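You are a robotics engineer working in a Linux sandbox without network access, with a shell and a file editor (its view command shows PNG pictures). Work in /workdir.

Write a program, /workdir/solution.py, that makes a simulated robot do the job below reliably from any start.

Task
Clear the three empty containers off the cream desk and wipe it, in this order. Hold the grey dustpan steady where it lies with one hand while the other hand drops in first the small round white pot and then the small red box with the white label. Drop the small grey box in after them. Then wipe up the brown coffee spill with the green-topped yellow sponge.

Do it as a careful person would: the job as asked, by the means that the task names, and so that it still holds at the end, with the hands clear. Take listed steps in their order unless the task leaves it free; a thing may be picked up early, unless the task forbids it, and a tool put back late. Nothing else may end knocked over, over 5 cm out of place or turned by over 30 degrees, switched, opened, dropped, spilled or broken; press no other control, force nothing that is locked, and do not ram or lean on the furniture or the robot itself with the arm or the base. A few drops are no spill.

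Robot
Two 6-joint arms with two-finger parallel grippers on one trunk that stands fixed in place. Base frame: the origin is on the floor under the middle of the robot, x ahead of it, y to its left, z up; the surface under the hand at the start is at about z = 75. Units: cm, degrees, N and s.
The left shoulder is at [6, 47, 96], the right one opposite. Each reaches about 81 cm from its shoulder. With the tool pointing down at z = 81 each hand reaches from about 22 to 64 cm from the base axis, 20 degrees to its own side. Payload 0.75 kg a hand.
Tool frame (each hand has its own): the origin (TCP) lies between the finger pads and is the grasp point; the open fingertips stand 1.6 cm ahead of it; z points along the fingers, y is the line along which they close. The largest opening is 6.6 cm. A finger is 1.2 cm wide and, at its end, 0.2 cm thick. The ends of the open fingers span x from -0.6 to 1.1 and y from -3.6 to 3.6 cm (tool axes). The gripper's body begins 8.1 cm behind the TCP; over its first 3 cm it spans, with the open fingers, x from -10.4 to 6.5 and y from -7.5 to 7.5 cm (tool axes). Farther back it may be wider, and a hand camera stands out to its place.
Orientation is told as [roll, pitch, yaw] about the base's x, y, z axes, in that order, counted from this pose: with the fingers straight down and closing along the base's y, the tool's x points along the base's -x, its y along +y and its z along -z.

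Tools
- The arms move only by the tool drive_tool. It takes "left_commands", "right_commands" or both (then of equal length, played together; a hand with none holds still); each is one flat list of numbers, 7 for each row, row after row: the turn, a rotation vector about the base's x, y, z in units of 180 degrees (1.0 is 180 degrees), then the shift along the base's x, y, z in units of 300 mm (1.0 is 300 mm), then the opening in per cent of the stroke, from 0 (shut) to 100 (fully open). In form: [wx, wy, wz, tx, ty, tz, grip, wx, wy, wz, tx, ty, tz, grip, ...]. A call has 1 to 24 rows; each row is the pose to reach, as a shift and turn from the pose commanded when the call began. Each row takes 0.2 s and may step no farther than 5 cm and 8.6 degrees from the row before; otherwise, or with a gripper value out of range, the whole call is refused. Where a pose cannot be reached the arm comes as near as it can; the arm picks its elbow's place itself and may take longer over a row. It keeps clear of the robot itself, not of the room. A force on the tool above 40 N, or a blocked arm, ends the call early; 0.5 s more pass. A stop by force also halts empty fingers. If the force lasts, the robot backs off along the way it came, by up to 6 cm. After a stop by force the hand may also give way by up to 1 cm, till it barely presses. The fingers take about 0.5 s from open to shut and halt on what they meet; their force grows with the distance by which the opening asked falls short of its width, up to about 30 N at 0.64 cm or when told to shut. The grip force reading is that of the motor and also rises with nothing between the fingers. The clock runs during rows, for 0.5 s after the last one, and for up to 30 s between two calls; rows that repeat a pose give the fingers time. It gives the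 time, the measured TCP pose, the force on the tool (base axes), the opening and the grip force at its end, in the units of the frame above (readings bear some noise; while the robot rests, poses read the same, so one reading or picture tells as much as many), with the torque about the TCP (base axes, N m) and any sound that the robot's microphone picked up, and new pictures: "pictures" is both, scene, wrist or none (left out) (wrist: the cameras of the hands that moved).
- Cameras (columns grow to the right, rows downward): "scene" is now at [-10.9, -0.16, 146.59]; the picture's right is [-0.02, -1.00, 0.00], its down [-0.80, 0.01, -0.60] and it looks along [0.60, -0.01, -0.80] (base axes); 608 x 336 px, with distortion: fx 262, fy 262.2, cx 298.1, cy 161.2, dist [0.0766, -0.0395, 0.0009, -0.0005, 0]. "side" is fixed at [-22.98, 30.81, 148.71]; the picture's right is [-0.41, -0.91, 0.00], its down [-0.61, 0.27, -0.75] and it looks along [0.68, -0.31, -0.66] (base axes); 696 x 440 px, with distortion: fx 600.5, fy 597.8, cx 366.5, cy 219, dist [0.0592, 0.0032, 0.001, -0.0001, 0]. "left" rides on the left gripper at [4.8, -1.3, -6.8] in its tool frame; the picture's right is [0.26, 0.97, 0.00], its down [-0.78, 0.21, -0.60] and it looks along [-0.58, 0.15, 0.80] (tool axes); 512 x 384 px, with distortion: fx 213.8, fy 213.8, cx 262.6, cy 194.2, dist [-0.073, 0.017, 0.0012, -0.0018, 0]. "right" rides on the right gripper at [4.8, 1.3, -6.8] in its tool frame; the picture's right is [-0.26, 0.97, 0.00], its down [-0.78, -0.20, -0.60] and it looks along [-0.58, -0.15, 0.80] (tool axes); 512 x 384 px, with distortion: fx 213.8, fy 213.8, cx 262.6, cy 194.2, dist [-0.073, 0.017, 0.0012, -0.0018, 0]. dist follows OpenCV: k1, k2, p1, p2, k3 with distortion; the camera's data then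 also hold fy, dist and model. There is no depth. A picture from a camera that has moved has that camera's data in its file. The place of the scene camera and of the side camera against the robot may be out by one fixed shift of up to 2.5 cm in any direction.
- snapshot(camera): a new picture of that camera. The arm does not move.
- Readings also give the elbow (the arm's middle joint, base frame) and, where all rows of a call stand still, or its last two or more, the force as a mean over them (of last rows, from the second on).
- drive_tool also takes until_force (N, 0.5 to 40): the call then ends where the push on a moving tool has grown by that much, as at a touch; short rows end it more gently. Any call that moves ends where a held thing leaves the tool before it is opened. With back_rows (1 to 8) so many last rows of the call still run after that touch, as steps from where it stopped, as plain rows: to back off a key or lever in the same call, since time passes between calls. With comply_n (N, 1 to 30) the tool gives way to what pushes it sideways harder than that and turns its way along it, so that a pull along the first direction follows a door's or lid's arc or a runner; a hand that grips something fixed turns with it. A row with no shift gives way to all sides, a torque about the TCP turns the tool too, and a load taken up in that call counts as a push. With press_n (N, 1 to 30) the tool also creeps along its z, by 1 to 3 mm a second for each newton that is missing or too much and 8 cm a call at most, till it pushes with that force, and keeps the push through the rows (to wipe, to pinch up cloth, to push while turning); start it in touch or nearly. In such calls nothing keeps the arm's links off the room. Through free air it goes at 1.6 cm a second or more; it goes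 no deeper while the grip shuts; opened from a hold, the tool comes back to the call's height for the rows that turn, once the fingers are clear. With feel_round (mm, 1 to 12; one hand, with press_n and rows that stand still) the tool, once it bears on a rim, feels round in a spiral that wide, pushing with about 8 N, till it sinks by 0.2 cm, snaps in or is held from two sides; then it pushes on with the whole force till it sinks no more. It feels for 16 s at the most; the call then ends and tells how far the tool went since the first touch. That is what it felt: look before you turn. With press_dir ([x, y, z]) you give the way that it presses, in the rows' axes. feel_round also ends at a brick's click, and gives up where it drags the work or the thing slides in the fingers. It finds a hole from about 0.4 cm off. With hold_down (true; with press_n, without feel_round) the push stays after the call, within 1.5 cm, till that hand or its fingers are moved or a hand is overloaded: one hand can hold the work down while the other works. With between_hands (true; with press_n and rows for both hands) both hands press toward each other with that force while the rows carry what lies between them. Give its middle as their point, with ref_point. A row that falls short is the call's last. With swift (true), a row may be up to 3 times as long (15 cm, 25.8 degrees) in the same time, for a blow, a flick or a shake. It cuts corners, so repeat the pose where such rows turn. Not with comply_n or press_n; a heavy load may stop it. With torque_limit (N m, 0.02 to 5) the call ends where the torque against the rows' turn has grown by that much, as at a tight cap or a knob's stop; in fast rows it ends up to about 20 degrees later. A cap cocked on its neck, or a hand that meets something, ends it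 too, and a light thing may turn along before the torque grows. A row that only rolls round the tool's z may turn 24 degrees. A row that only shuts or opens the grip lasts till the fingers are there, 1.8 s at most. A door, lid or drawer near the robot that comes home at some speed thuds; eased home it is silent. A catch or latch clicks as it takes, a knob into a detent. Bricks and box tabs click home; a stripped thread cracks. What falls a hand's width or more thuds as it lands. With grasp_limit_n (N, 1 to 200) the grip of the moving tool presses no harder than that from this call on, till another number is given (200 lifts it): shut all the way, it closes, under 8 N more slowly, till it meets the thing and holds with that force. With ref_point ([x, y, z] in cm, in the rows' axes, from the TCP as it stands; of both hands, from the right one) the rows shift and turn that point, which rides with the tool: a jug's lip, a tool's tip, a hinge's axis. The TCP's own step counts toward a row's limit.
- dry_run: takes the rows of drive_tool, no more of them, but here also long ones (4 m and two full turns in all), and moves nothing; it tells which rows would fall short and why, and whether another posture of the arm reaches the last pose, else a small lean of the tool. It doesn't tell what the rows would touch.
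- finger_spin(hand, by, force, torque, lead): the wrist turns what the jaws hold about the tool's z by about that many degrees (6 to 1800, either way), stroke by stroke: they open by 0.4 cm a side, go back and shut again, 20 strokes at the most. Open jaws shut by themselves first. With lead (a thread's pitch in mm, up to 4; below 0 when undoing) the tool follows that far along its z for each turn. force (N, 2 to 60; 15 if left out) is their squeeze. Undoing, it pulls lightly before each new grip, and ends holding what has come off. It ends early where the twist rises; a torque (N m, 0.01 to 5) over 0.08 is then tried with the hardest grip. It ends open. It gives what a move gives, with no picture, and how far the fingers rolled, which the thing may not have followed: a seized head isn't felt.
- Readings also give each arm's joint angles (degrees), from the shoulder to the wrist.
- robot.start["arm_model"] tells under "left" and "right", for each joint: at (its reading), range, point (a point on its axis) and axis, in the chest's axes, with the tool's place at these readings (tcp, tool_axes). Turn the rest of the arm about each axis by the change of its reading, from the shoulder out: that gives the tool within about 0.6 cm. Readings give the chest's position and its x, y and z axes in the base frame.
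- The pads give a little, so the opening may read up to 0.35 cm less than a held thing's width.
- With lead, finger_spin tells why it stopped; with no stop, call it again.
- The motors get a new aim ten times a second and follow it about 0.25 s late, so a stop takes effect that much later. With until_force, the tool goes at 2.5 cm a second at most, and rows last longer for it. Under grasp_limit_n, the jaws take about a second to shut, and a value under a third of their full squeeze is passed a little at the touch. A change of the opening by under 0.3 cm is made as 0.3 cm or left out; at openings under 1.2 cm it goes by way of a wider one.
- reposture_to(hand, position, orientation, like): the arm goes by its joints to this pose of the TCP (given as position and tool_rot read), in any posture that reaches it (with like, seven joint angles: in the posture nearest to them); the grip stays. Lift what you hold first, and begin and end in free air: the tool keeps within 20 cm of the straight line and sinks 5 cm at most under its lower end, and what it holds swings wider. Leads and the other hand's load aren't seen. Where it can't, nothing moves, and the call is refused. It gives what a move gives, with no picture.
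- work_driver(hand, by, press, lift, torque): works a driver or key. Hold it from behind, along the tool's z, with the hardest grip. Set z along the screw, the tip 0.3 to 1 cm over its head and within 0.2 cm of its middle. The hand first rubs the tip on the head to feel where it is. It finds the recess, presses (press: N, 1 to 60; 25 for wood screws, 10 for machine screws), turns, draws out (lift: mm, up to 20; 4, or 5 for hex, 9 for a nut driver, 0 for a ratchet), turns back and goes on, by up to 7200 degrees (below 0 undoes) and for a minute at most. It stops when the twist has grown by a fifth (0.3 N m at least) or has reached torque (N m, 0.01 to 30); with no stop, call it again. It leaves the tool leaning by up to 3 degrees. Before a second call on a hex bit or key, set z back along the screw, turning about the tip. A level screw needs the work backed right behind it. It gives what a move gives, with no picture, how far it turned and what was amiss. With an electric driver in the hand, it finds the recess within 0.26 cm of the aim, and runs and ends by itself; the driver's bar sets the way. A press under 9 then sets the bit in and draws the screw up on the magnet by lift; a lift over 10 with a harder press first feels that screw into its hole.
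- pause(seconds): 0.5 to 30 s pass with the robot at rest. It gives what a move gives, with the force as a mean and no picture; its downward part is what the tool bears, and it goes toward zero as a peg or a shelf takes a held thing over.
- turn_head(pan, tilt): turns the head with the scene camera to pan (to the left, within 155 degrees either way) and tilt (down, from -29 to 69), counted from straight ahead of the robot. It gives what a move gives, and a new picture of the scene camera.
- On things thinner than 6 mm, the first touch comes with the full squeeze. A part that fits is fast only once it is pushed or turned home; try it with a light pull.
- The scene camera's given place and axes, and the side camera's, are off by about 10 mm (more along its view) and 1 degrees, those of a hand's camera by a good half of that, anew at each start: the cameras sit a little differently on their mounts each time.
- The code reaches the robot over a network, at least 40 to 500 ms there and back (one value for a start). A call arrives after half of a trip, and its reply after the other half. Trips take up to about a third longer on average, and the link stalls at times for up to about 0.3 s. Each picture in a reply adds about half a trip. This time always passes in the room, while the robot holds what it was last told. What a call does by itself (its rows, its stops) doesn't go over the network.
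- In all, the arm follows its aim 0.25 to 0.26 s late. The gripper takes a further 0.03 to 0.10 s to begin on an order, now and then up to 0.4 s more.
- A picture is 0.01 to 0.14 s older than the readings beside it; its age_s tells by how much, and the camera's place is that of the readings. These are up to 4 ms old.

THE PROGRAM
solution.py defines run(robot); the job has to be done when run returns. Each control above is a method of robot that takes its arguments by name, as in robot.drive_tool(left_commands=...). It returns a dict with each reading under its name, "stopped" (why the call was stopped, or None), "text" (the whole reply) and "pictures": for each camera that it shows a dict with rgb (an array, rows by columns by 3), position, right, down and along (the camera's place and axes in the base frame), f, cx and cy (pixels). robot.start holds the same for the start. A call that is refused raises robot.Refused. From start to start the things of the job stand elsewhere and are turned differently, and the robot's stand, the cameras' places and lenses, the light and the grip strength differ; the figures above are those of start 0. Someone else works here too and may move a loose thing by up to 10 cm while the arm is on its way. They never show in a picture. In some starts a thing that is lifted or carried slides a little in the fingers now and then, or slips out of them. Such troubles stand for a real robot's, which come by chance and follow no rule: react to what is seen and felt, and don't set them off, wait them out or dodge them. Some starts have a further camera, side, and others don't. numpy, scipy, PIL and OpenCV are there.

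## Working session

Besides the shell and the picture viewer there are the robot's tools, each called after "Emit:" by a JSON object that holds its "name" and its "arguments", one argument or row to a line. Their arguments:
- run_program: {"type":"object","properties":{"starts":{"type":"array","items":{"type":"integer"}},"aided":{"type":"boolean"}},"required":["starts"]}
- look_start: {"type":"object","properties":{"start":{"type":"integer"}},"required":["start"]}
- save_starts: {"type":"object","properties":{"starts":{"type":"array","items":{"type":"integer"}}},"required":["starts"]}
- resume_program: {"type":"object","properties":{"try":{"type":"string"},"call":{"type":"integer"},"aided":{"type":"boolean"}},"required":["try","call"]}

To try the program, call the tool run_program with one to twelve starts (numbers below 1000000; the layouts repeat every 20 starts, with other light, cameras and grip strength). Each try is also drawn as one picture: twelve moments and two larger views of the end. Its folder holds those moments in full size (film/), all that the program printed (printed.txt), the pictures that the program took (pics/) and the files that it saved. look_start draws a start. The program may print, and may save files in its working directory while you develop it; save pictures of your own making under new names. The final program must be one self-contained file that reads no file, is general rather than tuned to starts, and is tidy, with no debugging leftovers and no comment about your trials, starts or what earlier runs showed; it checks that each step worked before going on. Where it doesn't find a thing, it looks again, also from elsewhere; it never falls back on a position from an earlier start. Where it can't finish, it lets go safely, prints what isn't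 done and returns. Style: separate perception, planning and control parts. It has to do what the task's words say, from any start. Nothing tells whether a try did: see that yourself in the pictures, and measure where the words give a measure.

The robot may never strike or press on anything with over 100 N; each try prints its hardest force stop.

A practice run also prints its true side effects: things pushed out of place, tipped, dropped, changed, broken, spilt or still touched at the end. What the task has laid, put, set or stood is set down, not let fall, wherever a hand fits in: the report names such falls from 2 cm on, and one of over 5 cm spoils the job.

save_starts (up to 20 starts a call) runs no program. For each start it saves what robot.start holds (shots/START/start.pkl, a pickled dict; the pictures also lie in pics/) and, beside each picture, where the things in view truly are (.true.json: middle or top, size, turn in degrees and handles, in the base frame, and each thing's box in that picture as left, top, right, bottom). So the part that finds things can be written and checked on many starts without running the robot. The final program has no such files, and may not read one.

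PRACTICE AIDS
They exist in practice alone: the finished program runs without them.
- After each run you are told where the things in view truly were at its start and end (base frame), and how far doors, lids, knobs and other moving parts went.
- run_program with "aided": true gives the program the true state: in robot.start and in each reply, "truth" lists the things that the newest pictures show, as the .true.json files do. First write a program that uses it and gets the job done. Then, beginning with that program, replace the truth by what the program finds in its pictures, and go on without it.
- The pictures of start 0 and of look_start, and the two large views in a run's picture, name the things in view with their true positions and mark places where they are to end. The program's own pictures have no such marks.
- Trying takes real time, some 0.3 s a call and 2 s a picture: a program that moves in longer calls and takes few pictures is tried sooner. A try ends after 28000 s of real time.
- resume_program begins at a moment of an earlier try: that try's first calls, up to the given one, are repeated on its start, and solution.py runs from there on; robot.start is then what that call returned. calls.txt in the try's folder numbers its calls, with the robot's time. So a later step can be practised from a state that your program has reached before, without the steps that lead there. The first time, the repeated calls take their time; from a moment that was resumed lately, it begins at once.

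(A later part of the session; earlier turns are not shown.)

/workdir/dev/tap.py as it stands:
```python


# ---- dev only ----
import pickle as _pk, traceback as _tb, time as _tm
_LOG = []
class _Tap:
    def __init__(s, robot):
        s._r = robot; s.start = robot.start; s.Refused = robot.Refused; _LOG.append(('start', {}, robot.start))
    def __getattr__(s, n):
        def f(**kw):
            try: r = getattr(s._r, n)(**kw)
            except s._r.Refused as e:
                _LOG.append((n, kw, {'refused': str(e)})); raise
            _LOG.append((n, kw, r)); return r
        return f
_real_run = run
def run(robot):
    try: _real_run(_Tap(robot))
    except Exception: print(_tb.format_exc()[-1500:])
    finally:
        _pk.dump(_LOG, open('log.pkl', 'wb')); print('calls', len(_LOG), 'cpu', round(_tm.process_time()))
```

Emit:
{"name": "run_program", "arguments": {
  "starts": [54,57,66,68,40,41,43,49,50,52,53,55],
  "aided": true
}}

```text
start 54: the program ran to its end; ended at 375 s after 207 calls; force stops 1, the hardest at 40 N; side effects: none; picture: runs/020_start54/film.png
truly, at the start (base frame, cm): dustpan middle [37.0, -21.0, 78.2], turned 9.0 degrees; tablet pot middle [48.2, 5.8, 77.5], turned -146.0 degrees; spare parts box middle [36.8, 0.2, 75.9], turned -84.0 degrees; washer box middle [63.3, 17.7, 76.0], turned 50.0 degrees; sponge middle [49.6, 16.5, 76.6]; alcohol spray bottle trigger middle [39.7, 30.5, 94.5], turned to -0.0 degrees (shut 0.0, open 20.0); degasser power switch middle [35.0, 44.9, 104.9], turned to -7.0 degrees (shut -7.0, open 7.0); short stack detector power switch middle [35.0, 44.0, 91.8], turned to -7.0 degrees (shut -7.0, open 7.0); alcohol spray bottle middle [40.2, 33.5, 87.0], turned 80.0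 degrees; short stack detector zero key middle [35.3, 48.0, 93.6], slid to -0.0 (shut 0.0, open 0.3); short stack detector lamp key middle [35.3, 48.0, 91.4], slid to -0.0 (shut 0.0, open 0.3); printer power switch middle [66.1, -0.5, 119.8], turned to 7.0 degrees (shut -7.0, open 7.0); short stack pump power switch middle [35.0, 44.0, 78.2], turned to -7.0 degrees (shut -7.0, open 7.0); short stack pump test key middle [35.3, 48.0, 80.0], slid to -0.0 (shut 0.0, open 0.3); short stack pump run key middle [35.3, 48.0, 77.8], slid to -0.0 (shut 0.0, open 0.3)
truly, at the end (base frame, cm): dustpan middle [36.8, -21.1, 78.2], turned 11.0 degrees; tablet pot middle [41.3, -10.2, 77.9], turned -130.0 degrees; spare parts box middle [36.5, -14.6, 76.2], turned -64.0 degrees; washer box middle [43.5, -14.3, 76.4], turned 26.0 degrees; sponge middle [50.3, 15.9, 76.6]; degasser power switch middle [35.0, 44.9, 104.9], turned to -7.0 degrees (shut -7.0, open 7.0); alcohol spray bottle trigger middle [39.7, 30.5, 94.5], turned to -0.0 degrees (shut 0.0, open 20.0); short stack detector power switch middle [35.0, 44.0, 91.8], turned to -7.0 degrees (shut -7.0, open 7.0); short stack detector lamp key middle [35.3, 48.0, 91.4], slid to -0.0 (shut 0.0, open 0.3); alcohol spray bottle middle [40.2, 33.5, 87.0], turned 80.0 degrees; short stack detector door middle [36.1, 63.3, 95.1], turned to 0.0 degrees (shut 0.0, open 115.0)
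truly, parts that move: alcohol spray bottle trigger turns from 0 (shut) to 20 (open) degrees: -0 at the start, -0 to -0 on the way, -0 at the end; degasser power switch turns from -7 (shut) to 7 (open) degrees: -7 at the start, -7 to -7 on the way, -7 at the end; short stack detector power switch turns from -7 (shut) to 7 (open) degrees: -7 at the start, -7 to -7 on the way, -7 at the end; short stack detector zero key slides from 0 (shut) to 3 (open) mm: -0 at the start, -0 to -0 on the way, -0 at the end; short stack detector lamp key slides from 0 (shut) to 3 (open) mm: -0 at the start, -0 to -0 on the way, -0 at the end; printer power switch turns from -7 (shut) to 7 (open) degrees: 7 at the start, 7 to 7 on the way, 7 at the end; short stack pump power switch turns from -7 (shut) to 7 (open) degrees: -7 at the start, -7 to -7 on the way, -7 at the end; short stack pump test key slides from 0 (shut) to 3 (open) mm: -0 at the start, -0 to -0 on the way, -0 at the end
trouble grey box sponge
let fall at [62.4 15.7 85.1]
Setback: the grey box is not held.
Setback: the grey box is not held.
belief shifted sponge [-3.7  2.9  0. ]
Setback: the sponge is not where it was.
Done.
calls 208 cpu 28

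start 57: the program ran to its end; ended at 305 s after 182 calls; force stops 0; side effects: none; picture: runs/020_start57/film.png
truly, at the start (base frame, cm): dustpan middle [41.5, -17.0, 78.2], turned -155.0 degrees; tablet pot middle [45.6, 7.7, 77.5], turned -80.0 degrees; spare parts box middle [31.1, 7.1, 75.9], turned -56.0 degrees; washer box middle [62.5, 7.0, 76.0], turned -17.0 degrees; sponge middle [49.1, 19.7, 76.6]; alcohol spray bottle trigger middle [39.7, 30.5, 94.5], turned to -0.0 degrees (shut 0.0, open 20.0); degasser power switch middle [35.0, 44.9, 104.9], turned to -7.0 degrees (shut -7.0, open 7.0); short stack detector power switch middle [35.0, 44.0, 91.8], turned to -7.0 degrees (shut -7.0, open 7.0); alcohol spray bottle middle [40.2, 33.5, 87.0], turned 80.0 degrees; short stack detector zero key middle [35.3, 48.0, 93.6], slid to -0.0 (shut 0.0, open 0.3); short stack detector lamp key middle [35.3, 48.0, 91.4], slid to -0.0 (shut 0.0, open 0.3); printer power switch middle [66.1, -0.5, 119.8], turned to 7.0 degrees (shut -7.0, open 7.0); short stack pump power switch middle [35.0, 44.0, 78.2], turned to -7.0 degrees (shut -7.0, open 7.0); short stack pump test key middle [35.3, 48.0, 80.0], slid to -0.0 (shut 0.0, open 0.3); short stack pump run key middle [35.3, 48.0, 77.8], slid to -0.0 (shut 0.0, open 0.3); spare parts box middle [75.0, -9.5, 118.5], turned -90.0 degrees
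truly, at the end (base frame, cm): dustpan middle [41.4, -17.0, 78.2], turned -155.0 degrees; tablet pot middle [30.3, -13.6, 77.1], turned -141.0 degrees; spare parts box middle [37.5, -11.9, 76.3], turned -65.0 degrees; washer box middle [32.4, -18.4, 76.4], turned -60.0 degrees; sponge middle [49.7, 20.3, 76.6]; degasser power switch middle [35.0, 44.9, 104.9], turned to -7.0 degrees (shut -7.0, open 7.0); alcohol spray bottle trigger middle [39.7, 30.5, 94.5], turned to -0.0 degrees (shut 0.0, open 20.0); short stack detector power switch middle [35.0, 44.0, 91.8], turned to -7.0 degrees (shut -7.0, open 7.0); short stack detector zero key middle [35.3, 48.0, 93.6], slid to -0.0 (shut 0.0, open 0.3); alcohol spray bottle middle [40.2, 33.5, 87.0], turned 80.0 degrees; short stack detector door middle [36.1, 63.3, 95.1], turned to 0.0 degrees (shut 0.0, open 115.0)
truly, parts that move: alcohol spray bottle trigger turns from 0 (shut) to 20 (open) degrees: -0 at the start, -0 to -0 on the way, -0 at the end; degasser power switch turns from -7 (shut) to 7 (open) degrees: -7 at the start, -7 to -7 on the way, -7 at the end; short stack detector power switch turns from -7 (shut) to 7 (open) degrees: -7 at the start, -7 to -7 on the way, -7 at the end; short stack detector zero key slides from 0 (shut) to 3 (open) mm: -0 at the start, -0 to -0 on the way, -0 at the end; short stack detector lamp key slides from 0 (shut) to 3 (open) mm: -0 at the start, -0 to -0 on the way, -0 at the end; printer power switch turns from -7 (shut) to 7 (open) degrees: 7 at the start, 7 to 7 on the way, 7 at the end; short stack pump power switch turns from -7 (shut) to 7 (open) degrees: -7 at the start, -7 to -7 on the way, -7 at the end; short stack pump test key slides from 0 (shut) to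 3 (open) mm: -0 at the start, -0 to -0 on the way, -0 at the end
trouble white pot white pot
belief shifted white pot [-5.2 -3.8  0. ]
Setback: the white pot is not where it was.
let fall at [45.6  6.6 86.3]
Setback: the white pot is not held.
Done.
calls 183 cpu 24

start 66: the program ran to its end; ended at 308 s after 174 calls; force stops 0; side effects: none; picture: runs/020_start66/film.png
truly, at the start (base frame, cm): dustpan middle [39.7, -15.9, 78.2], turned -12.0 degrees; tablet pot middle [42.5, 8.6, 77.5], turned -20.0 degrees; spare parts box middle [33.7, 5.5, 75.9], turned 23.0 degrees; washer box middle [61.7, 4.3, 76.0], turned -164.0 degrees; sponge middle [50.6, 20.5, 76.6]; alcohol spray bottle trigger middle [39.7, 30.5, 94.5], turned to -0.0 degrees (shut 0.0, open 20.0); degasser power switch middle [35.0, 44.9, 104.9], turned to -7.0 degrees (shut -7.0, open 7.0); short stack detector power switch middle [35.0, 44.0, 91.8], turned to -7.0 degrees (shut -7.0, open 7.0); alcohol spray bottle middle [40.2, 33.5, 87.0], turned 80.0 degrees; short stack detector zero key middle [35.3, 48.0, 93.6], slid to -0.0 (shut 0.0, open 0.3); short stack detector lamp key middle [35.3, 48.0, 91.4], slid to -0.0 (shut 0.0, open 0.3); printer power switch middle [66.1, -0.5, 119.8], turned to 7.0 degrees (shut -7.0, open 7.0); short stack pump power switch middle [35.0, 44.0, 78.2], turned to -7.0 degrees (shut -7.0, open 7.0); desk drawer middle [45.3, -4.5, 61.0], slid to 0.0 (shut 0.0, open 30.0); short stack pump test key middle [35.3, 48.0, 80.0], slid to -0.0 (shut 0.0, open 0.3); short stack pump run key middle [35.3, 48.0, 77.8], slid to -0.0 (shut 0.0, open 0.3)
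truly, at the end (base frame, cm): dustpan middle [39.8, -15.7, 78.2], turned -12.0 degrees; tablet pot middle [49.2, -9.5, 77.9], turned -105.0 degrees; spare parts box middle [43.6, -10.1, 76.3], turned -61.0 degrees; washer box middle [41.1, -16.1, 76.3], turned 148.0 degrees; sponge middle [49.9, 20.6, 76.6]; degasser power switch middle [35.0, 44.9, 104.9], turned to -7.0 degrees (shut -7.0, open 7.0); alcohol spray bottle trigger middle [39.7, 30.5, 94.5], turned to -0.0 degrees (shut 0.0, open 20.0); short stack detector power switch middle [35.0, 44.0, 91.8], turned to -7.0 degrees (shut -7.0, open 7.0); short stack detector lamp key middle [35.3, 48.0, 91.4], slid to -0.0 (shut 0.0, open 0.3); alcohol spray bottle middle [40.2, 33.5, 87.0], turned 80.0 degrees; short stack detector door middle [36.0, 63.3, 95.1], turned to 0.0 degrees (shut 0.0, open 115.0); computer power key middle [50.9, -49.5, 85.0], slid to -0.0 (shut 0.0, open 0.3); short stack pump test key middle [35.3, 48.0, 80.0], slid to -0.0 (shut 0.0, open 0.3); short stack pump power switch middle [35.0, 44.0, 78.2], turned to -7.0 degrees (shut -7.0, open 7.0)
truly, parts that move: alcohol spray bottle trigger turns from 0 (shut) to 20 (open) degrees: -0 at the start, -0 to -0 on the way, -0 at the end; degasser power switch turns from -7 (shut) to 7 (open) degrees: -7 at the start, -7 to -7 on the way, -7 at the end; short stack detector power switch turns from -7 (shut) to 7 (open) degrees: -7 at the start, -7 to -7 on the way, -7 at the end; short stack detector zero key slides from 0 (shut) to 3 (open) mm: -0 at the start, -0 to -0 on the way, -0 at the end; short stack detector lamp key slides from 0 (shut) to 3 (open) mm: -0 at the start, -0 to -0 on the way, -0 at the end; printer power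 switch turns from -7 (shut) to 7 (open) degrees: 7 at the start, 7 to 7 on the way, 7 at the end; short stack pump power switch turns from -7 (shut) to 7 (open) degrees: -7 at the start, -7 to -7 on the way, -7 at the end; desk drawer slides from 0 (shut) to 300 (open) mm: 0 at the start, 0 to 0 on the way, 0 at the end
trouble sponge red box
belief shifted red box [-3.3  1.9  0. ]
Setback: the red box is not where it was.
let fall at [45.9 21.1 81.6]
Setback: the sponge is not held.
Done.
calls 175 cpu 26

start 68: the program ran to its end; ended at 325 s after 203 calls; force stops 0; side effects: none; picture: runs/020_start68/film.png
truly, at the start (base frame, cm): dustpan middle [38.4, -21.5, 78.2], turned -86.0 degrees; tablet pot middle [45.5, 3.7, 77.5], turned -131.0 degrees; spare parts box middle [27.2, 2.3, 75.9], turned -138.0 degrees; washer box middle [59.9, -4.1, 76.0], turned 87.0 degrees; sponge middle [47.4, 14.1, 76.6]; alcohol spray bottle trigger middle [34.7, 25.5, 94.5], turned to -0.0 degrees (shut 0.0, open 20.0); degasser power switch middle [30.0, 39.9, 104.9], turned to -7.0 degrees (shut -7.0, open 7.0); alcohol spray bottle middle [35.2, 28.5, 87.0], turned 80.0 degrees; short stack detector power switch middle [30.0, 39.0, 91.8], turned to -7.0 degrees (shut -7.0, open 7.0); printer power switch middle [61.1, -5.5, 119.8], turned to 7.0 degrees (shut -7.0, open 7.0); short stack detector zero key middle [30.3, 43.0, 93.6], slid to -0.0 (shut 0.0, open 0.3); short stack detector lamp key middle [30.3, 43.0, 91.4], slid to -0.0 (shut 0.0, open 0.3); spare parts box middle [70.0, -14.5, 118.5], turned -90.0 degrees; short stack pump power switch middle [30.0, 39.0, 78.2], turned to -7.0 degrees (shut -7.0, open 7.0); short stack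 pump test key middle [30.3, 43.0, 80.0], slid to -0.0 (shut 0.0, open 0.3); short stack pump run key middle [30.3, 43.0, 77.8], slid to -0.0 (shut 0.0, open 0.3)
truly, at the end (base frame, cm): dustpan middle [38.4, -21.5, 78.2], turned -86.0 degrees; tablet pot middle [46.0, -26.9, 77.9], turned -179.0 degrees; spare parts box middle [38.4, -30.1, 76.3], turned -128.0 degrees; washer box middle [36.5, -23.8, 76.4], turned -178.0 degrees; sponge middle [47.2, 13.4, 76.6]; degasser power switch middle [30.0, 39.9, 104.9], turned to -7.0 degrees (shut -7.0, open 7.0); short stack detector power switch middle [30.0, 39.0, 91.8], turned to -7.0 degrees (shut -7.0, open 7.0); alcohol spray bottle trigger middle [34.7, 25.5, 94.5], turned to -0.0 degrees (shut 0.0, open 20.0); short stack detector door middle [31.0, 58.3, 95.1], turned to 0.0 degrees (shut 0.0, open 115.0); alcohol spray bottle middle [35.2, 28.5, 87.0], turned 80.0 degrees; short stack pump test key middle [30.3, 43.0, 80.0], slid to -0.0 (shut 0.0, open 0.3); short stack pump power switch middle [30.0, 39.0, 78.2], turned to -7.0 degrees (shut -7.0, open 7.0); spare leak tray middle [54.1, 48.0, 110.9], turned -129.0 degrees; computer power key middle [45.9, -54.5, 85.0], slid to -0.0 (shut 0.0, open 0.3); interface board case middle [46.0, 62.5, 108.5], turned -86.0 degrees; short stack pump door middle [31.0, 58.3, 81.8], turned to 0.0 degrees (shut 0.0, open 115.0)
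truly, parts that move: alcohol spray bottle trigger turns from 0 (shut) to 20 (open) degrees: -0 at the start, -0 to -0 on the way, -0 at the end; degasser power switch turns from -7 (shut) to 7 (open) degrees: -7 at the start, -7 to -7 on the way, -7 at the end; short stack detector power switch turns from -7 (shut) to 7 (open) degrees: -7 at the start, -7 to -7 on the way, -7 at the end; printer power switch turns from -7 (shut) to 7 (open) degrees: 7 at the start, 7 to 7 on the way, 7 at the end; short stack detector zero key slides from 0 (shut) to 3 (open) mm: -0 at the start, -0 to -0 on the way, -0 at the end; short stack detector lamp key slides from 0 (shut) to 3 (open) mm: -0 at the start, -0 to -0 on the way, -0 at the end; short stack pump power switch turns from -7 (shut) to 7 (open) degrees: -7 at the start, -7 to -7 on the way, -7 at the end; short stack pump test key slides from 0 (shut) to 3 (open) mm: -0 at the start, -0 to -0 on the way, -0 at the end
trouble white pot white pot
belief shifted white pot [-5.7  0.8  0. ]
Setback: the white pot is not where it was.
let fall at [45.8  0.7 84.3]
Setback: the white pot is not held.
Done.
calls 204 cpu 35

start 40: the program ran to its end; ended at 254 s after 171 calls; force stops 0; side effects: none; picture: runs/020_start40/film.png
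truly, at the start (base frame, cm): dustpan middle [38.1, -11.5, 78.2], turned 22.0 degrees; tablet pot middle [52.7, 19.8, 77.5], turned 110.0 degrees; spare parts box middle [29.8, 15.0, 75.9], turned -107.0 degrees; washer box middle [59.7, 22.6, 76.0], turned -170.0 degrees; sponge middle [49.3, 28.0, 76.6]; alcohol spray bottle trigger middle [39.7, 40.5, 94.5], turned to -0.0 degrees (shut 0.0, open 20.0); degasser power switch middle [35.0, 54.9, 104.9], turned to -7.0 degrees (shut -7.0, open 7.0); alcohol spray bottle middle [40.2, 43.5, 87.0], turned 80.0 degrees; short stack detector power switch middle [35.0, 54.0, 91.8], turned to -7.0 degrees (shut -7.0, open 7.0); printer power switch middle [66.1, 9.5, 119.8], turned to 7.0 degrees (shut -7.0, open 7.0); short stack detector zero key middle [35.3, 58.0, 93.6], slid to -0.0 (shut 0.0, open 0.3); short stack detector lamp key middle [35.3, 58.0, 91.4], slid to -0.0 (shut 0.0, open 0.3)
truly, at the end (base frame, cm): dustpan middle [38.1, -11.6, 78.2], turned 22.0 degrees; tablet pot middle [42.0, -1.5, 77.9], turned 106.0 degrees; spare parts box middle [40.4, -7.6, 76.3], turned -87.0 degrees; washer box middle [43.7, -13.8, 76.4], turned -153.0 degrees; sponge middle [50.3, 28.6, 76.6]; alcohol spray bottle trigger middle [39.7, 40.5, 94.5], turned to -0.0 degrees (shut 0.0, open 20.0); computer power key middle [50.9, -39.5, 85.0], slid to -0.0 (shut 0.0, open 0.3); alcohol spray bottle middle [40.2, 43.5, 87.0], turned 80.0 degrees
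truly, parts that move: alcohol spray bottle trigger turns from 0 (shut) to 20 (open) degrees: -0 at the start, -0 to -0 on the way, -0 at the end; degasser power switch turns from -7 (shut) to 7 (open) degrees: -7 at the start, -7 to -7 on the way, -7 at the end; short stack detector power switch turns from -7 (shut) to 7 (open) degrees: -7 at the start, -7 to -7 on the way, -7 at the end; printer power switch turns from -7 (shut) to 7 (open) degrees: 7 at the start, 7 to 7 on the way, 7 at the end; short stack detector zero key slides from 0 (shut) to 3 (open) mm: -0 at the start, -0 to -0 on the way, -0 at the end; short stack detector lamp key slides from 0 (shut) to 3 (open) mm: -0 at the start, -0 to -0 on the way, -0 at the end; computer power key slides from 0 (shut) to 3 (open) mm: -0 at the start, -0 to -0 on the way, -0 at the end; printer paper tray slides from 0 (shut) to 170 (open) mm: 0 at the start, 0 to 0 on the way, 0 at the end
trouble sponge grey box
belief shifted grey box [-2.9 -8.8  0. ]
Setback: the grey box is not where it was.
let fall at [43.3 29.  81.6]
Setback: the sponge is not held.
Done.
calls 172 cpu 25

start 41: the program ran to its end; ended at 294 s after 152 calls; force stops 0; side effects: none; picture: runs/020_start41/film.png
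truly, at the start (base frame, cm): dustpan middle [33.8, -19.6, 78.2], turned 47.0 degrees; tablet pot middle [58.3, 11.1, 77.5], turned 70.0 degrees; spare parts box middle [33.2, 10.7, 75.9], turned -99.0 degrees; washer box middle [65.7, 13.7, 76.0], turned -36.0 degrees; sponge middle [55.0, 20.4, 76.6]; alcohol spray bottle trigger middle [44.7, 35.5, 94.5], turned to -0.0 degrees (shut 0.0, open 20.0); degasser power switch middle [40.0, 49.9, 104.9], turned to -7.0 degrees (shut -7.0, open 7.0); alcohol spray bottle middle [45.2, 38.5, 87.0], turned 80.0 degrees; short stack detector power switch middle [40.0, 49.0, 91.8], turned to -7.0 degrees (shut -7.0, open 7.0); short stack detector zero key middle [40.3, 53.0, 93.6], slid to -0.0 (shut 0.0, open 0.3); short stack detector lamp key middle [40.3, 53.0, 91.4], slid to -0.0 (shut 0.0, open 0.3); short stack pump power switch middle [40.0, 49.0, 78.2], turned to -7.0 degrees (shut -7.0, open 7.0); short stack pump test key middle [40.3, 53.0, 80.0], slid to -0.0 (shut 0.0, open 0.3); short stack pump run key middle [40.3, 53.0, 77.8], slid to -0.0 (shut 0.0, open 0.3); printer power switch middle [71.1, 4.5, 119.8], turned to 7.0 degrees (shut -7.0, open 7.0)
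truly, at the end (base frame, cm): dustpan middle [32.5, -19.1, 78.2], turned 49.0 degrees; tablet pot middle [28.9, -17.4, 77.8], turned 9.0 degrees; spare parts box middle [37.0, -16.0, 76.3], turned -77.0 degrees; washer box middle [57.3, 5.6, 76.0], turned -40.0 degrees; sponge middle [55.3, 19.6, 76.6]; alcohol spray bottle trigger middle [44.7, 35.5, 94.5], turned to -0.0 degrees (shut 0.0, open 20.0); alcohol spray bottle middle [45.2, 38.5, 87.0], turned 80.0 degrees; short stack pump power switch middle [40.0, 49.0, 78.2], turned to -7.0 degrees (shut -7.0, open 7.0)
truly, parts that move: alcohol spray bottle trigger turns from 0 (shut) to 20 (open) degrees: -0 at the start, -0 to -0 on the way, -0 at the end; degasser power switch turns from -7 (shut) to 7 (open) degrees: -7 at the start, -7 to -7 on the way, -7 at the end; short stack detector power switch turns from -7 (shut) to 7 (open) degrees: -7 at the start, -7 to -7 on the way, -7 at the end; short stack detector zero key slides from 0 (shut) to 3 (open) mm: -0 at the start, -0 to -0 on the way, -0 at the end; short stack detector lamp key slides from 0 (shut) to 3 (open) mm: -0 at the start, -0 to -0 on the way, -0 at the end; short stack pump power switch turns from -7 (shut) to 7 (open) degrees: -7 at the start, -7 to -7 on the way, -7 at the end; short stack pump test key slides from 0 (shut) to 3 (open) mm: -0 at the start, -0 to -0 on the way, -0 at the end; short stack pump run key slides from 0 (shut) to 3 (open) mm: -0 at the start, -0 to -0 on the way, -0 at the end
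trouble grey box white pot
belief shifted white pot [ 2.6 -8.   0. ]
Setback: the white pot is not where it was.
let fall at [53.6  8.  83.8]
Setback: the grey box is not held.
Done.
calls 153 cpu 21

start 43: the program ran to its end; ended at 308 s after 195 calls; force stops 0; side effects: none; picture: runs/020_start43/film.png
truly, at the start (base frame, cm): dustpan middle [37.2, -5.8, 78.2], turned 176.0 degrees; tablet pot middle [54.8, 12.4, 77.5], turned -176.0 degrees; spare parts box middle [28.1, 15.8, 75.9], turned -88.0 degrees; washer box middle [64.7, 20.6, 76.0], turned -169.0 degrees; sponge middle [54.0, 20.8, 76.6]; alcohol spray bottle trigger middle [39.7, 35.5, 94.5], turned to -0.0 degrees (shut 0.0, open 20.0); degasser power switch middle [35.0, 49.9, 104.9], turned to -7.0 degrees (shut -7.0, open 7.0); alcohol spray bottle middle [40.2, 38.5, 87.0], turned 80.0 degrees; short stack detector power switch middle [35.0, 49.0, 91.8], turned to -7.0 degrees (shut -7.0, open 7.0); short stack detector zero key middle [35.3, 53.0, 93.6], slid to -0.0 (shut 0.0, open 0.3); short stack detector lamp key middle [35.3, 53.0, 91.4], slid to -0.0 (shut 0.0, open 0.3); desk drawer middle [45.3, 0.5, 61.0], slid to 0.0 (shut 0.0, open 30.0); computer power key middle [50.9, -44.5, 85.0], slid to -0.0 (shut 0.0, open 0.3); short stack pump power switch middle [35.0, 49.0, 78.2], turned to -7.0 degrees (shut -7.0, open 7.0)
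truly, at the end (base frame, cm): dustpan middle [37.2, -5.7, 78.2], turned 176.0 degrees; tablet pot middle [34.9, 1.8, 77.1], turned 8.0 degrees; spare parts box middle [29.2, -5.2, 76.3], turned -98.0 degrees; washer box middle [34.5, -8.6, 76.4], turned 151.0 degrees; sponge middle [54.9, 20.6, 76.6]; alcohol spray bottle trigger middle [39.7, 35.5, 94.5], turned to -0.0 degrees (shut 0.0, open 20.0); short stack detector power switch middle [35.0, 49.0, 91.8], turned to -7.0 degrees (shut -7.0, open 7.0); short stack detector zero key middle [35.3, 53.0, 93.6], slid to -0.0 (shut 0.0, open 0.3); alcohol spray bottle middle [40.2, 38.5, 87.0], turned 80.0 degrees; computer power key middle [50.9, -44.5, 85.0], slid to -0.0 (shut 0.0, open 0.3); short stack pump power switch middle [35.0, 49.0, 78.2], turned to -7.0 degrees (shut -7.0, open 7.0); short stack pump test key middle [35.3, 53.0, 80.0], slid to -0.0 (shut 0.0, open 0.3); short stack detector door middle [36.1, 68.3, 95.1], turned to 0.0 degrees (shut 0.0, open 115.0)
truly, parts that move: alcohol spray bottle trigger turns from 0 (shut) to 20 (open) degrees: -0 at the start, -0 to -0 on the way, -0 at the end; degasser power switch turns from -7 (shut) to 7 (open) degrees: -7 at the start, -7 to -7 on the way, -7 at the end; short stack detector power switch turns from -7 (shut) to 7 (open) degrees: -7 at the start, -7 to -7 on the way, -7 at the end; short stack detector zero key slides from 0 (shut) to 3 (open) mm: -0 at the start, -0 to -0 on the way, -0 at the end; short stack detector lamp key slides from 0 (shut) to 3 (open) mm: -0 at the start, -0 to -0 on the way, -0 at the end; desk drawer slides from 0 (shut) to 300 (open) mm: 0 at the start, 0 to 0 on the way, 0 at the end; computer power key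 slides from 0 (shut) to 3 (open) mm: -0 at the start, -0 to -0 on the way, -0 at the end; short stack pump power switch turns from -7 (shut) to 7 (open) degrees: -7 at the start, -7 to -7 on the way, -7 at the end
trouble white pot red box
let fall at [54.3 12.5 86.6]
Setback: the white pot is not held.
Setback: the white pot is not where it was.
belief shifted red box [ 4.1 -1.5  0. ]
Setback: the red box is not where it was.
Done.
calls 196 cpu 28

start 49: the program ran to its end; ended at 302 s after 181 calls; force stops 0; side effects: none; picture: runs/020_start49/film.png
truly, at the start (base frame, cm): dustpan middle [37.8, -14.3, 78.2], turned -161.0 degrees; tablet pot middle [37.3, 9.0, 77.5], turned 169.0 degrees; spare parts box middle [24.4, 8.6, 75.9], turned -157.0 degrees; washer box middle [58.8, 9.9, 76.0], turned 147.0 degrees; sponge middle [48.8, 16.2, 76.6]; alcohol spray bottle trigger middle [34.7, 30.5, 94.5], turned to -0.0 degrees (shut 0.0, open 20.0); degasser power switch middle [30.0, 44.9, 104.9], turned to -7.0 degrees (shut -7.0, open 7.0); alcohol spray bottle middle [35.2, 33.5, 87.0], turned 80.0 degrees; short stack detector power switch middle [30.0, 44.0, 91.8], turned to -7.0 degrees (shut -7.0, open 7.0); printer power switch middle [61.1, -0.5, 119.8], turned to 7.0 degrees (shut -7.0, open 7.0); short stack detector zero key middle [30.3, 48.0, 93.6], slid to -0.0 (shut 0.0, open 0.3); short stack detector lamp key middle [30.3, 48.0, 91.4], slid to -0.0 (shut 0.0, open 0.3); printer paper tray middle [70.3, 11.5, 117.4], slid to 0.0 (shut 0.0, open 17.0); spare parts box middle [70.0, -9.5, 118.5], turned -90.0 degrees; short stack pump power switch middle [30.0, 44.0, 78.2], turned to -7.0 degrees (shut -7.0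, open 7.0); spare leak tray middle [54.1, 53.0, 110.9], turned -129.0 degrees
truly, at the end (base frame, cm): dustpan middle [37.6, -14.1, 78.2], turned -162.0 degrees; tablet pot middle [32.2, -6.5, 77.9], turned 135.0 degrees; spare parts box middle [28.1, -12.9, 76.3], turned -95.0 degrees; washer box middle [34.7, -15.1, 76.4], turned 141.0 degrees; sponge middle [49.6, 15.3, 76.6]; alcohol spray bottle trigger middle [34.7, 30.5, 94.5], turned to -0.0 degrees (shut 0.0, open 20.0); short stack detector power switch middle [30.0, 44.0, 91.8], turned to -7.0 degrees (shut -7.0, open 7.0); alcohol spray bottle middle [35.2, 33.5, 87.0], turned 80.0 degrees; short stack detector door middle [31.0, 63.3, 95.1], turned to 0.0 degrees (shut 0.0, open 115.0); computer power key middle [45.9, -49.5, 85.0], slid to -0.0 (shut 0.0, open 0.3); spare leak tray middle [54.1, 53.0, 110.9], turned -129.0 degrees
truly, parts that move: alcohol spray bottle trigger turns from 0 (shut) to 20 (open) degrees: -0 at the start, -0 to -0 on the way, -0 at the end; degasser power switch turns from -7 (shut) to 7 (open) degrees: -7 at the start, -7 to -7 on the way, -7 at the end; short stack detector power switch turns from -7 (shut) to 7 (open) degrees: -7 at the start, -7 to -7 on the way, -7 at the end; printer power switch turns from -7 (shut) to 7 (open) degrees: 7 at the start, 7 to 7 on the way, 7 at the end; short stack detector zero key slides from 0 (shut) to 3 (open) mm: -0 at the start, -0 to -0 on the way, -0 at the end; short stack detector lamp key slides from 0 (shut) to 3 (open) mm: -0 at the start, -0 to -0 on the way, -0 at the end; printer paper tray slides from 0 (shut) to 170 (open) mm: 0 at the start, 0 to 0 on the way, 0 at the end; short stack pump power switch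 turns from -7 (shut) to 7 (open) degrees: -7 at the start, -7 to -7 on the way, -7 at the end
trouble grey box dustpan
belief shifted dustpan [3.  1.5 0. ]
Setback: the dustpan is not where it was.
let fall at [53.9  4.5 85.6]
Setback: the grey box is not held.
Done.
calls 182 cpu 30

start 50: the program ran to its end; ended at 380 s after 204 calls; force stops 0; side effects: none; picture: runs/020_start50/film.png
truly, at the start (base frame, cm): dustpan middle [37.0, -22.1, 78.2], turned -10.0 degrees; tablet pot middle [53.0, 6.1, 77.5], turned -151.0 degrees; spare parts box middle [35.9, 2.5, 75.9], turned 4.0 degrees; washer box middle [44.8, 5.0, 76.0], turned 122.0 degrees; sponge middle [56.3, 15.8, 76.6]; alcohol spray bottle trigger middle [39.7, 30.5, 94.5], turned to -0.0 degrees (shut 0.0, open 20.0); alcohol spray bottle middle [40.2, 33.5, 87.0], turned 80.0 degrees; degasser power switch middle [35.0, 44.9, 104.9], turned to -7.0 degrees (shut -7.0, open 7.0); short stack detector power switch middle [35.0, 44.0, 91.8], turned to -7.0 degrees (shut -7.0, open 7.0); short stack detector zero key middle [35.3, 48.0, 93.6], slid to -0.0 (shut 0.0, open 0.3); short stack detector lamp key middle [35.3, 48.0, 91.4], slid to -0.0 (shut 0.0, open 0.3); printer power switch middle [66.1, -0.5, 119.8], turned to 7.0 degrees (shut -7.0, open 7.0); short stack pump power switch middle [35.0, 44.0, 78.2], turned to -7.0 degrees (shut -7.0, open 7.0); short stack pump test key middle [35.3, 48.0, 80.0], slid to -0.0 (shut 0.0, open 0.3); short stack pump run key middle [35.3, 48.0, 77.8], slid to -0.0 (shut 0.0, open 0.3); spare parts box middle [75.0, -9.5, 118.5], turned -90.0 degrees
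truly, at the end (base frame, cm): dustpan middle [36.8, -22.8, 78.2], turned -8.0 degrees; tablet pot middle [41.7, -22.4, 77.9], turned -151.0 degrees; spare parts box middle [39.5, -28.8, 76.3], turned 63.0 degrees; washer box middle [43.7, -17.2, 76.4], turned 147.0 degrees; sponge middle [57.1, 15.7, 76.6]; degasser power switch middle [35.0, 44.9, 104.9], turned to -7.0 degrees (shut -7.0, open 7.0); alcohol spray bottle trigger middle [39.7, 30.5, 94.5], turned to -0.0 degrees (shut 0.0, open 20.0); short stack detector power switch middle [35.0, 44.0, 91.8], turned to -7.0 degrees (shut -7.0, open 7.0); alcohol spray bottle middle [40.2, 33.5, 87.0], turned 80.0 degrees; short stack detector door middle [36.0, 63.3, 95.1], turned to 0.0 degrees (shut 0.0, open 115.0); short stack pump power switch middle [35.0, 44.0, 78.2], turned to -7.0 degrees (shut -7.0, open 7.0)
truly, parts that move: alcohol spray bottle trigger turns from 0 (shut) to 20 (open) degrees: -0 at the start, -0 to -0 on the way, -0 at the end; degasser power switch turns from -7 (shut) to 7 (open) degrees: -7 at the start, -7 to -7 on the way, -7 at the end; short stack detector power switch turns from -7 (shut) to 7 (open) degrees: -7 at the start, -7 to -7 on the way, -7 at the end; short stack detector zero key slides from 0 (shut) to 3 (open) mm: -0 at the start, -0 to -0 on the way, -0 at the end; short stack detector lamp key slides from 0 (shut) to 3 (open) mm: -0 at the start, -0 to -0 on the way, -0 at the end; printer power switch turns from -7 (shut) to 7 (open) degrees: 7 at the start, 7 to 7 on the way, 7 at the end; short stack pump power switch turns from -7 (shut) to 7 (open) degrees: -7 at the start, -7 to -7 on the way, -7 at the end; short stack pump test key slides from 0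 (shut) to 3 (open) mm: -0 at the start, -0 to -0 on the way, -0 at the end
trouble red box white pot
belief shifted white pot [ 4.6 -5.9  0. ]
Setback: the white pot is not where it was.
let fall at [42.4 -7.6 94.6]
Setback: the red box is not held.
Done.
calls 205 cpu 39

start 52: the program ran to its end; ended at 216 s after 128 calls; force stops 0; side effects: sponge was laid on the spill, not wiped over it; picture: runs/020_start52/film.png
truly, at the start (base frame, cm): dustpan middle [41.0, -15.6, 78.2], turned 179.0 degrees; tablet pot middle [52.8, 0.8, 77.5], turned 170.0 degrees; spare parts box middle [43.7, 6.8, 75.9], turned -93.0 degrees; washer box middle [64.1, 12.1, 76.0], turned 19.0 degrees; sponge middle [52.8, 19.9, 76.6]; alcohol spray bottle trigger middle [39.7, 30.5, 94.5], turned to -0.0 degrees (shut 0.0, open 20.0); degasser power switch middle [35.0, 44.9, 104.9], turned to -7.0 degrees (shut -7.0, open 7.0); short stack detector power switch middle [35.0, 44.0, 91.8], turned to -7.0 degrees (shut -7.0, open 7.0); alcohol spray bottle middle [40.2, 33.5, 87.0], turned 80.0 degrees; short stack detector zero key middle [35.3, 48.0, 93.6], slid to -0.0 (shut 0.0, open 0.3); short stack detector lamp key middle [35.3, 48.0, 91.4], slid to -0.0 (shut 0.0, open 0.3); short stack pump power switch middle [35.0, 44.0, 78.2], turned to -7.0 degrees (shut -7.0, open 7.0); short stack pump test key middle [35.3, 48.0, 80.0], slid to -0.0 (shut 0.0, open 0.3); printer power switch middle [66.1, -0.5, 119.8], turned to 7.0 degrees (shut -7.0, open 7.0); desk drawer middle [45.3, -4.5, 61.0], slid to 0.0 (shut 0.0, open 30.0); short stack pump run key middle [35.3, 48.0, 77.8], slid to -0.0 (shut 0.0, open 0.3)
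truly, at the end (base frame, cm): dustpan middle [41.0, -15.5, 78.2], turned 179.0 degrees; tablet pot middle [45.8, 1.8, 76.7], turned -56.0 degrees; spare parts box middle [43.5, 7.1, 75.9], turned -96.0 degrees; washer box middle [64.1, 12.1, 76.0], turned 19.0 degrees; sponge middle [52.8, 19.9, 76.6]; degasser power switch middle [35.0, 44.9, 104.9], turned to -7.0 degrees (shut -7.0, open 7.0); alcohol spray bottle trigger middle [39.7, 30.5, 94.5], turned to -0.0 degrees (shut 0.0, open 20.0); short stack detector power switch middle [35.0, 44.0, 91.8], turned to -7.0 degrees (shut -7.0, open 7.0); short stack detector zero key middle [35.3, 48.0, 93.6], slid to -0.0 (shut 0.0, open 0.3); alcohol spray bottle middle [40.2, 33.5, 87.0], turned 80.0 degrees; short stack detector door middle [36.1, 63.3, 95.1], turned to 0.0 degrees (shut 0.0, open 115.0); computer power key middle [50.9, -49.5, 85.0], slid to -0.0 (shut 0.0, open 0.3); short stack pump power switch middle [35.0, 44.0, 78.2], turned to -7.0 degrees (shut -7.0, open 7.0)
truly, parts that move: alcohol spray bottle trigger turns from 0 (shut) to 20 (open) degrees: -0 at the start, -0 to -0 on the way, -0 at the end; degasser power switch turns from -7 (shut) to 7 (open) degrees: -7 at the start, -7 to -7 on the way, -7 at the end; short stack detector power switch turns from -7 (shut) to 7 (open) degrees: -7 at the start, -7 to -7 on the way, -7 at the end; short stack detector zero key slides from 0 (shut) to 3 (open) mm: -0 at the start, -0 to -0 on the way, -0 at the end; short stack detector lamp key slides from 0 (shut) to 3 (open) mm: -0 at the start, -0 to -0 on the way, -0 at the end; short stack pump power switch turns from -7 (shut) to 7 (open) degrees: -7 at the start, -7 to -7 on the way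, -7 at the end; short stack pump test key slides from 0 (shut) to 3 (open) mm: -0 at the start, -0 to -0 on the way, -0 at the end; printer power switch turns from -7 (shut) to 7 (open) degrees: 7 at the start, 7 to 7 on the way, 7 at the end
trouble white pot dustpan
belief shifted dustpan [ 6.6 -1.8  0. ]
Setback: the dustpan is not where it was.
let fall at [45.7 -3.9 84.8]
Setback: the white pot is not held.
Setback: the white pot is not where it was.
Setback: the white pot is not where it was.
Setback: the white pot is not where it was.
Setback: the white pot is not where it was.
Not done: dropping in the white pot, dropping in the red box, dropping in the grey box, wiping up the spill (too many setbacks).
calls 129 cpu 32

start 53: the program ran to its end; ended at 270 s after 183 calls; force stops 0; side effects: none; picture: runs/020_start53/film.png
truly, at the start (base frame, cm): dustpan middle [34.3, -16.9, 78.2], turned -27.0 degrees; tablet pot middle [50.4, 7.4, 77.5], turned 109.0 degrees; spare parts box middle [32.4, 7.2, 75.9], turned 47.0 degrees; washer box middle [57.4, 10.1, 76.0], turned 111.0 degrees; sponge middle [45.1, 16.0, 76.6]; alcohol spray bottle trigger middle [34.7, 30.5, 94.5], turned to -0.0 degrees (shut 0.0, open 20.0); degasser power switch middle [30.0, 44.9, 104.9], turned to -7.0 degrees (shut -7.0, open 7.0); short stack detector power switch middle [30.0, 44.0, 91.8], turned to -7.0 degrees (shut -7.0, open 7.0); alcohol spray bottle middle [35.2, 33.5, 87.0], turned 80.0 degrees; short stack detector zero key middle [30.3, 48.0, 93.6], slid to -0.0 (shut 0.0, open 0.3); printer power switch middle [61.1, -0.5, 119.8], turned to 7.0 degrees (shut -7.0, open 7.0); short stack detector lamp key middle [30.3, 48.0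, 91.4], slid to -0.0 (shut 0.0, open 0.3); spare parts box middle [70.0, -9.5, 118.5], turned -90.0 degrees; printer paper tray middle [70.3, 11.5, 117.4], slid to 0.0 (shut 0.0, open 17.0); short stack pump power switch middle [30.0, 44.0, 78.2], turned to -7.0 degrees (shut -7.0, open 7.0); spare leak tray middle [54.1, 53.0, 110.9], turned -129.0 degrees
truly, at the end (base frame, cm): dustpan middle [34.2, -17.2, 78.2], turned -27.0 degrees; tablet pot middle [44.4, -11.5, 77.9], turned 103.0 degrees; spare parts box middle [39.6, -11.5, 76.3], turned 124.0 degrees; washer box middle [35.7, -17.1, 76.3], turned 106.0 degrees; sponge middle [45.9, 15.5, 76.6]; alcohol spray bottle trigger middle [34.7, 30.5, 94.5], turned to -0.0 degrees (shut 0.0, open 20.0); short stack detector power switch middle [30.0, 44.0, 91.8], turned to -7.0 degrees (shut -7.0, open 7.0); short stack detector zero key middle [30.3, 48.0, 93.6], slid to -0.0 (shut 0.0, open 0.3); short stack detector lamp key middle [30.3, 48.0, 91.4], slid to -0.0 (shut 0.0, open 0.3); alcohol spray bottle middle [35.2, 33.5, 87.0], turned 80.0 degrees; short stack detector door middle [31.0, 63.3, 95.1], turned to 0.0 degrees (shut 0.0, open 115.0); computer power key middle [45.9, -49.5, 85.0], slid to -0.0 (shut 0.0, open 0.3); short stack pump power switch middle [30.0, 44.0, 78.2], turned to -7.0 degrees (shut -7.0, open 7.0); spare leak tray middle [54.1, 53.0, 110.9], turned -129.0 degrees; interface board case middle [46.0, 67.5, 108.5], turned -86.0 degrees
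truly, parts that move: alcohol spray bottle trigger turns from 0 (shut) to 20 (open) degrees: -0 at the start, -0 to -0 on the way, -0 at the end; degasser power switch turns from -7 (shut) to 7 (open) degrees: -7 at the start, -7 to -7 on the way, -7 at the end; short stack detector power switch turns from -7 (shut) to 7 (open) degrees: -7 at the start, -7 to -7 on the way, -7 at the end; short stack detector zero key slides from 0 (shut) to 3 (open) mm: -0 at the start, -0 to -0 on the way, -0 at the end; printer power switch turns from -7 (shut) to 7 (open) degrees: 7 at the start, 7 to 7 on the way, 7 at the end; short stack detector lamp key slides from 0 (shut) to 3 (open) mm: -0 at the start, -0 to -0 on the way, -0 at the end; printer paper tray slides from 0 (shut) to 170 (open) mm: 0 at the start, 0 to 0 on the way, 0 at the end; short stack pump power switch turns from -7 (shut) to 7 (open) degrees: -7 at the start, -7 to -7 on the way, -7 at the end
trouble red box white pot
belief shifted white pot [-2.4 -2.5  0. ]
Setback: the white pot is not where it was.
let fall at [32.5  7.7 88.1]
Setback: the red box is not held.
Done.
calls 184 cpu 26

start 55: the program ran to its end; ended at 261 s after 184 calls; force stops 0; side effects: none; picture: runs/020_start55/film.png
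truly, at the start (base frame, cm): dustpan middle [43.6, -11.8, 78.2], turned 157.0 degrees; tablet pot middle [56.4, 13.4, 77.5], turned -120.0 degrees; spare parts box middle [33.2, 13.9, 75.9], turned -11.0 degrees; washer box middle [67.4, 19.1, 76.0], turned 148.0 degrees; sponge middle [59.0, 23.8, 76.6]; alcohol spray bottle trigger middle [44.7, 35.5, 94.5], turned to -0.0 degrees (shut 0.0, open 20.0); degasser power switch middle [40.0, 49.9, 104.9], turned to -7.0 degrees (shut -7.0, open 7.0); short stack detector power switch middle [40.0, 49.0, 91.8], turned to -7.0 degrees (shut -7.0, open 7.0); alcohol spray bottle middle [45.2, 38.5, 87.0], turned 80.0 degrees; short stack detector zero key middle [40.3, 53.0, 93.6], slid to -0.0 (shut 0.0, open 0.3); short stack detector lamp key middle [40.3, 53.0, 91.4], slid to -0.0 (shut 0.0, open 0.3); short stack pump power switch middle [40.0, 49.0, 78.2], turned to -7.0 degrees (shut -7.0, open 7.0); short stack pump test key middle [40.3, 53.0, 80.0], slid to -0.0 (shut 0.0, open 0.3); spare leak tray middle [64.1, 58.0, 110.9], turned -129.0 degrees; short stack pump run key middle [40.3, 53.0, 77.8], slid to -0.0 (shut 0.0, open 0.3); short stack detector door middle [41.1, 68.3, 95.1], turned to 0.0 degrees (shut 0.0, open 115.0)
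truly, at the end (base frame, cm): dustpan middle [43.6, -11.6, 78.2], turned 157.0 degrees; tablet pot middle [40.6, -2.2, 77.1], turned -164.0 degrees; spare parts box middle [35.2, -11.8, 76.3], turned -60.0 degrees; washer box middle [42.3, -6.9, 76.4], turned 107.0 degrees; sponge middle [59.8, 24.2, 76.6]; degasser power switch middle [40.0, 49.9, 104.9], turned to -7.0 degrees (shut -7.0, open 7.0); alcohol spray bottle trigger middle [44.7, 35.5, 94.5], turned to -0.0 degrees (shut 0.0, open 20.0); short stack detector power switch middle [40.0, 49.0, 91.8], turned to -7.0 degrees (shut -7.0, open 7.0); short stack detector zero key middle [40.3, 53.0, 93.6], slid to -0.0 (shut 0.0, open 0.3); short stack detector lamp key middle [40.3, 53.0, 91.4], slid to -0.0 (shut 0.0, open 0.3); alcohol spray bottle middle [45.2, 38.5, 87.0], turned 80.0 degrees
truly, parts that move: alcohol spray bottle trigger turns from 0 (shut) to 20 (open) degrees: -0 at the start, -0 to -0 on the way, -0 at the end; degasser power switch turns from -7 (shut) to 7 (open) degrees: -7 at the start, -7 to -7 on the way, -7 at the end; short stack detector power switch turns from -7 (shut) to 7 (open) degrees: -7 at the start, -7 to -7 on the way, -7 at the end; short stack detector zero key slides from 0 (shut) to 3 (open) mm: -0 at the start, -0 to -0 on the way, -0 at the end; short stack detector lamp key slides from 0 (shut) to 3 (open) mm: -0 at the start, -0 to -0 on the way, -0 at the end; short stack pump power switch turns from -7 (shut) to 7 (open) degrees: -7 at the start, -7 to -7 on the way, -7 at the end; short stack pump test key slides from 0 (shut) to 3 (open) mm: -0 at the start, -0 to -0 on the way, -0 at the end; short stack pump run key slides from 0 (shut) to 3 (open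) mm: -0 at the start, -0 to -0 on the way, -0 at the end
trouble white pot dustpan
belief shifted dustpan [-4.9  1.1  0. ]
Setback: the dustpan is not where it was.
let fall at [53.3  9.2 85.1]
Setback: the white pot is not held.
Done.
calls 185 cpu 26
```

```bash
cd /workdir && ls && ls runs | tail -5 && wc -l src/*.py && cat build.sh
```

```text
__pycache__
build.sh
data
dev
pics
runs
shots
solution.py
src
start0
summ.py
view
020_start54
020_start55
020_start57
020_start66
020_start68
   129 src/0_head.py
   582 src/1_percept.py
   140 src/2_calib.py
   199 src/3_world.py
   543 src/4_plan.py
   176 src/5_control.py
   421 src/6_job.py
  2190 total
#!/bin/sh
cd /workdir
cat src/*.py > solution.py
[ "$1" = trouble ] && cat dev/trouble.py >> solution.py
[ "$1" = final ] || cat dev/tap.py >> solution.py
python -m py_compile solution.py && python -m pyflakes solution.py 2>/dev/null
awk 'length>120{print FILENAME": "FNR}' src/*.py
true
```

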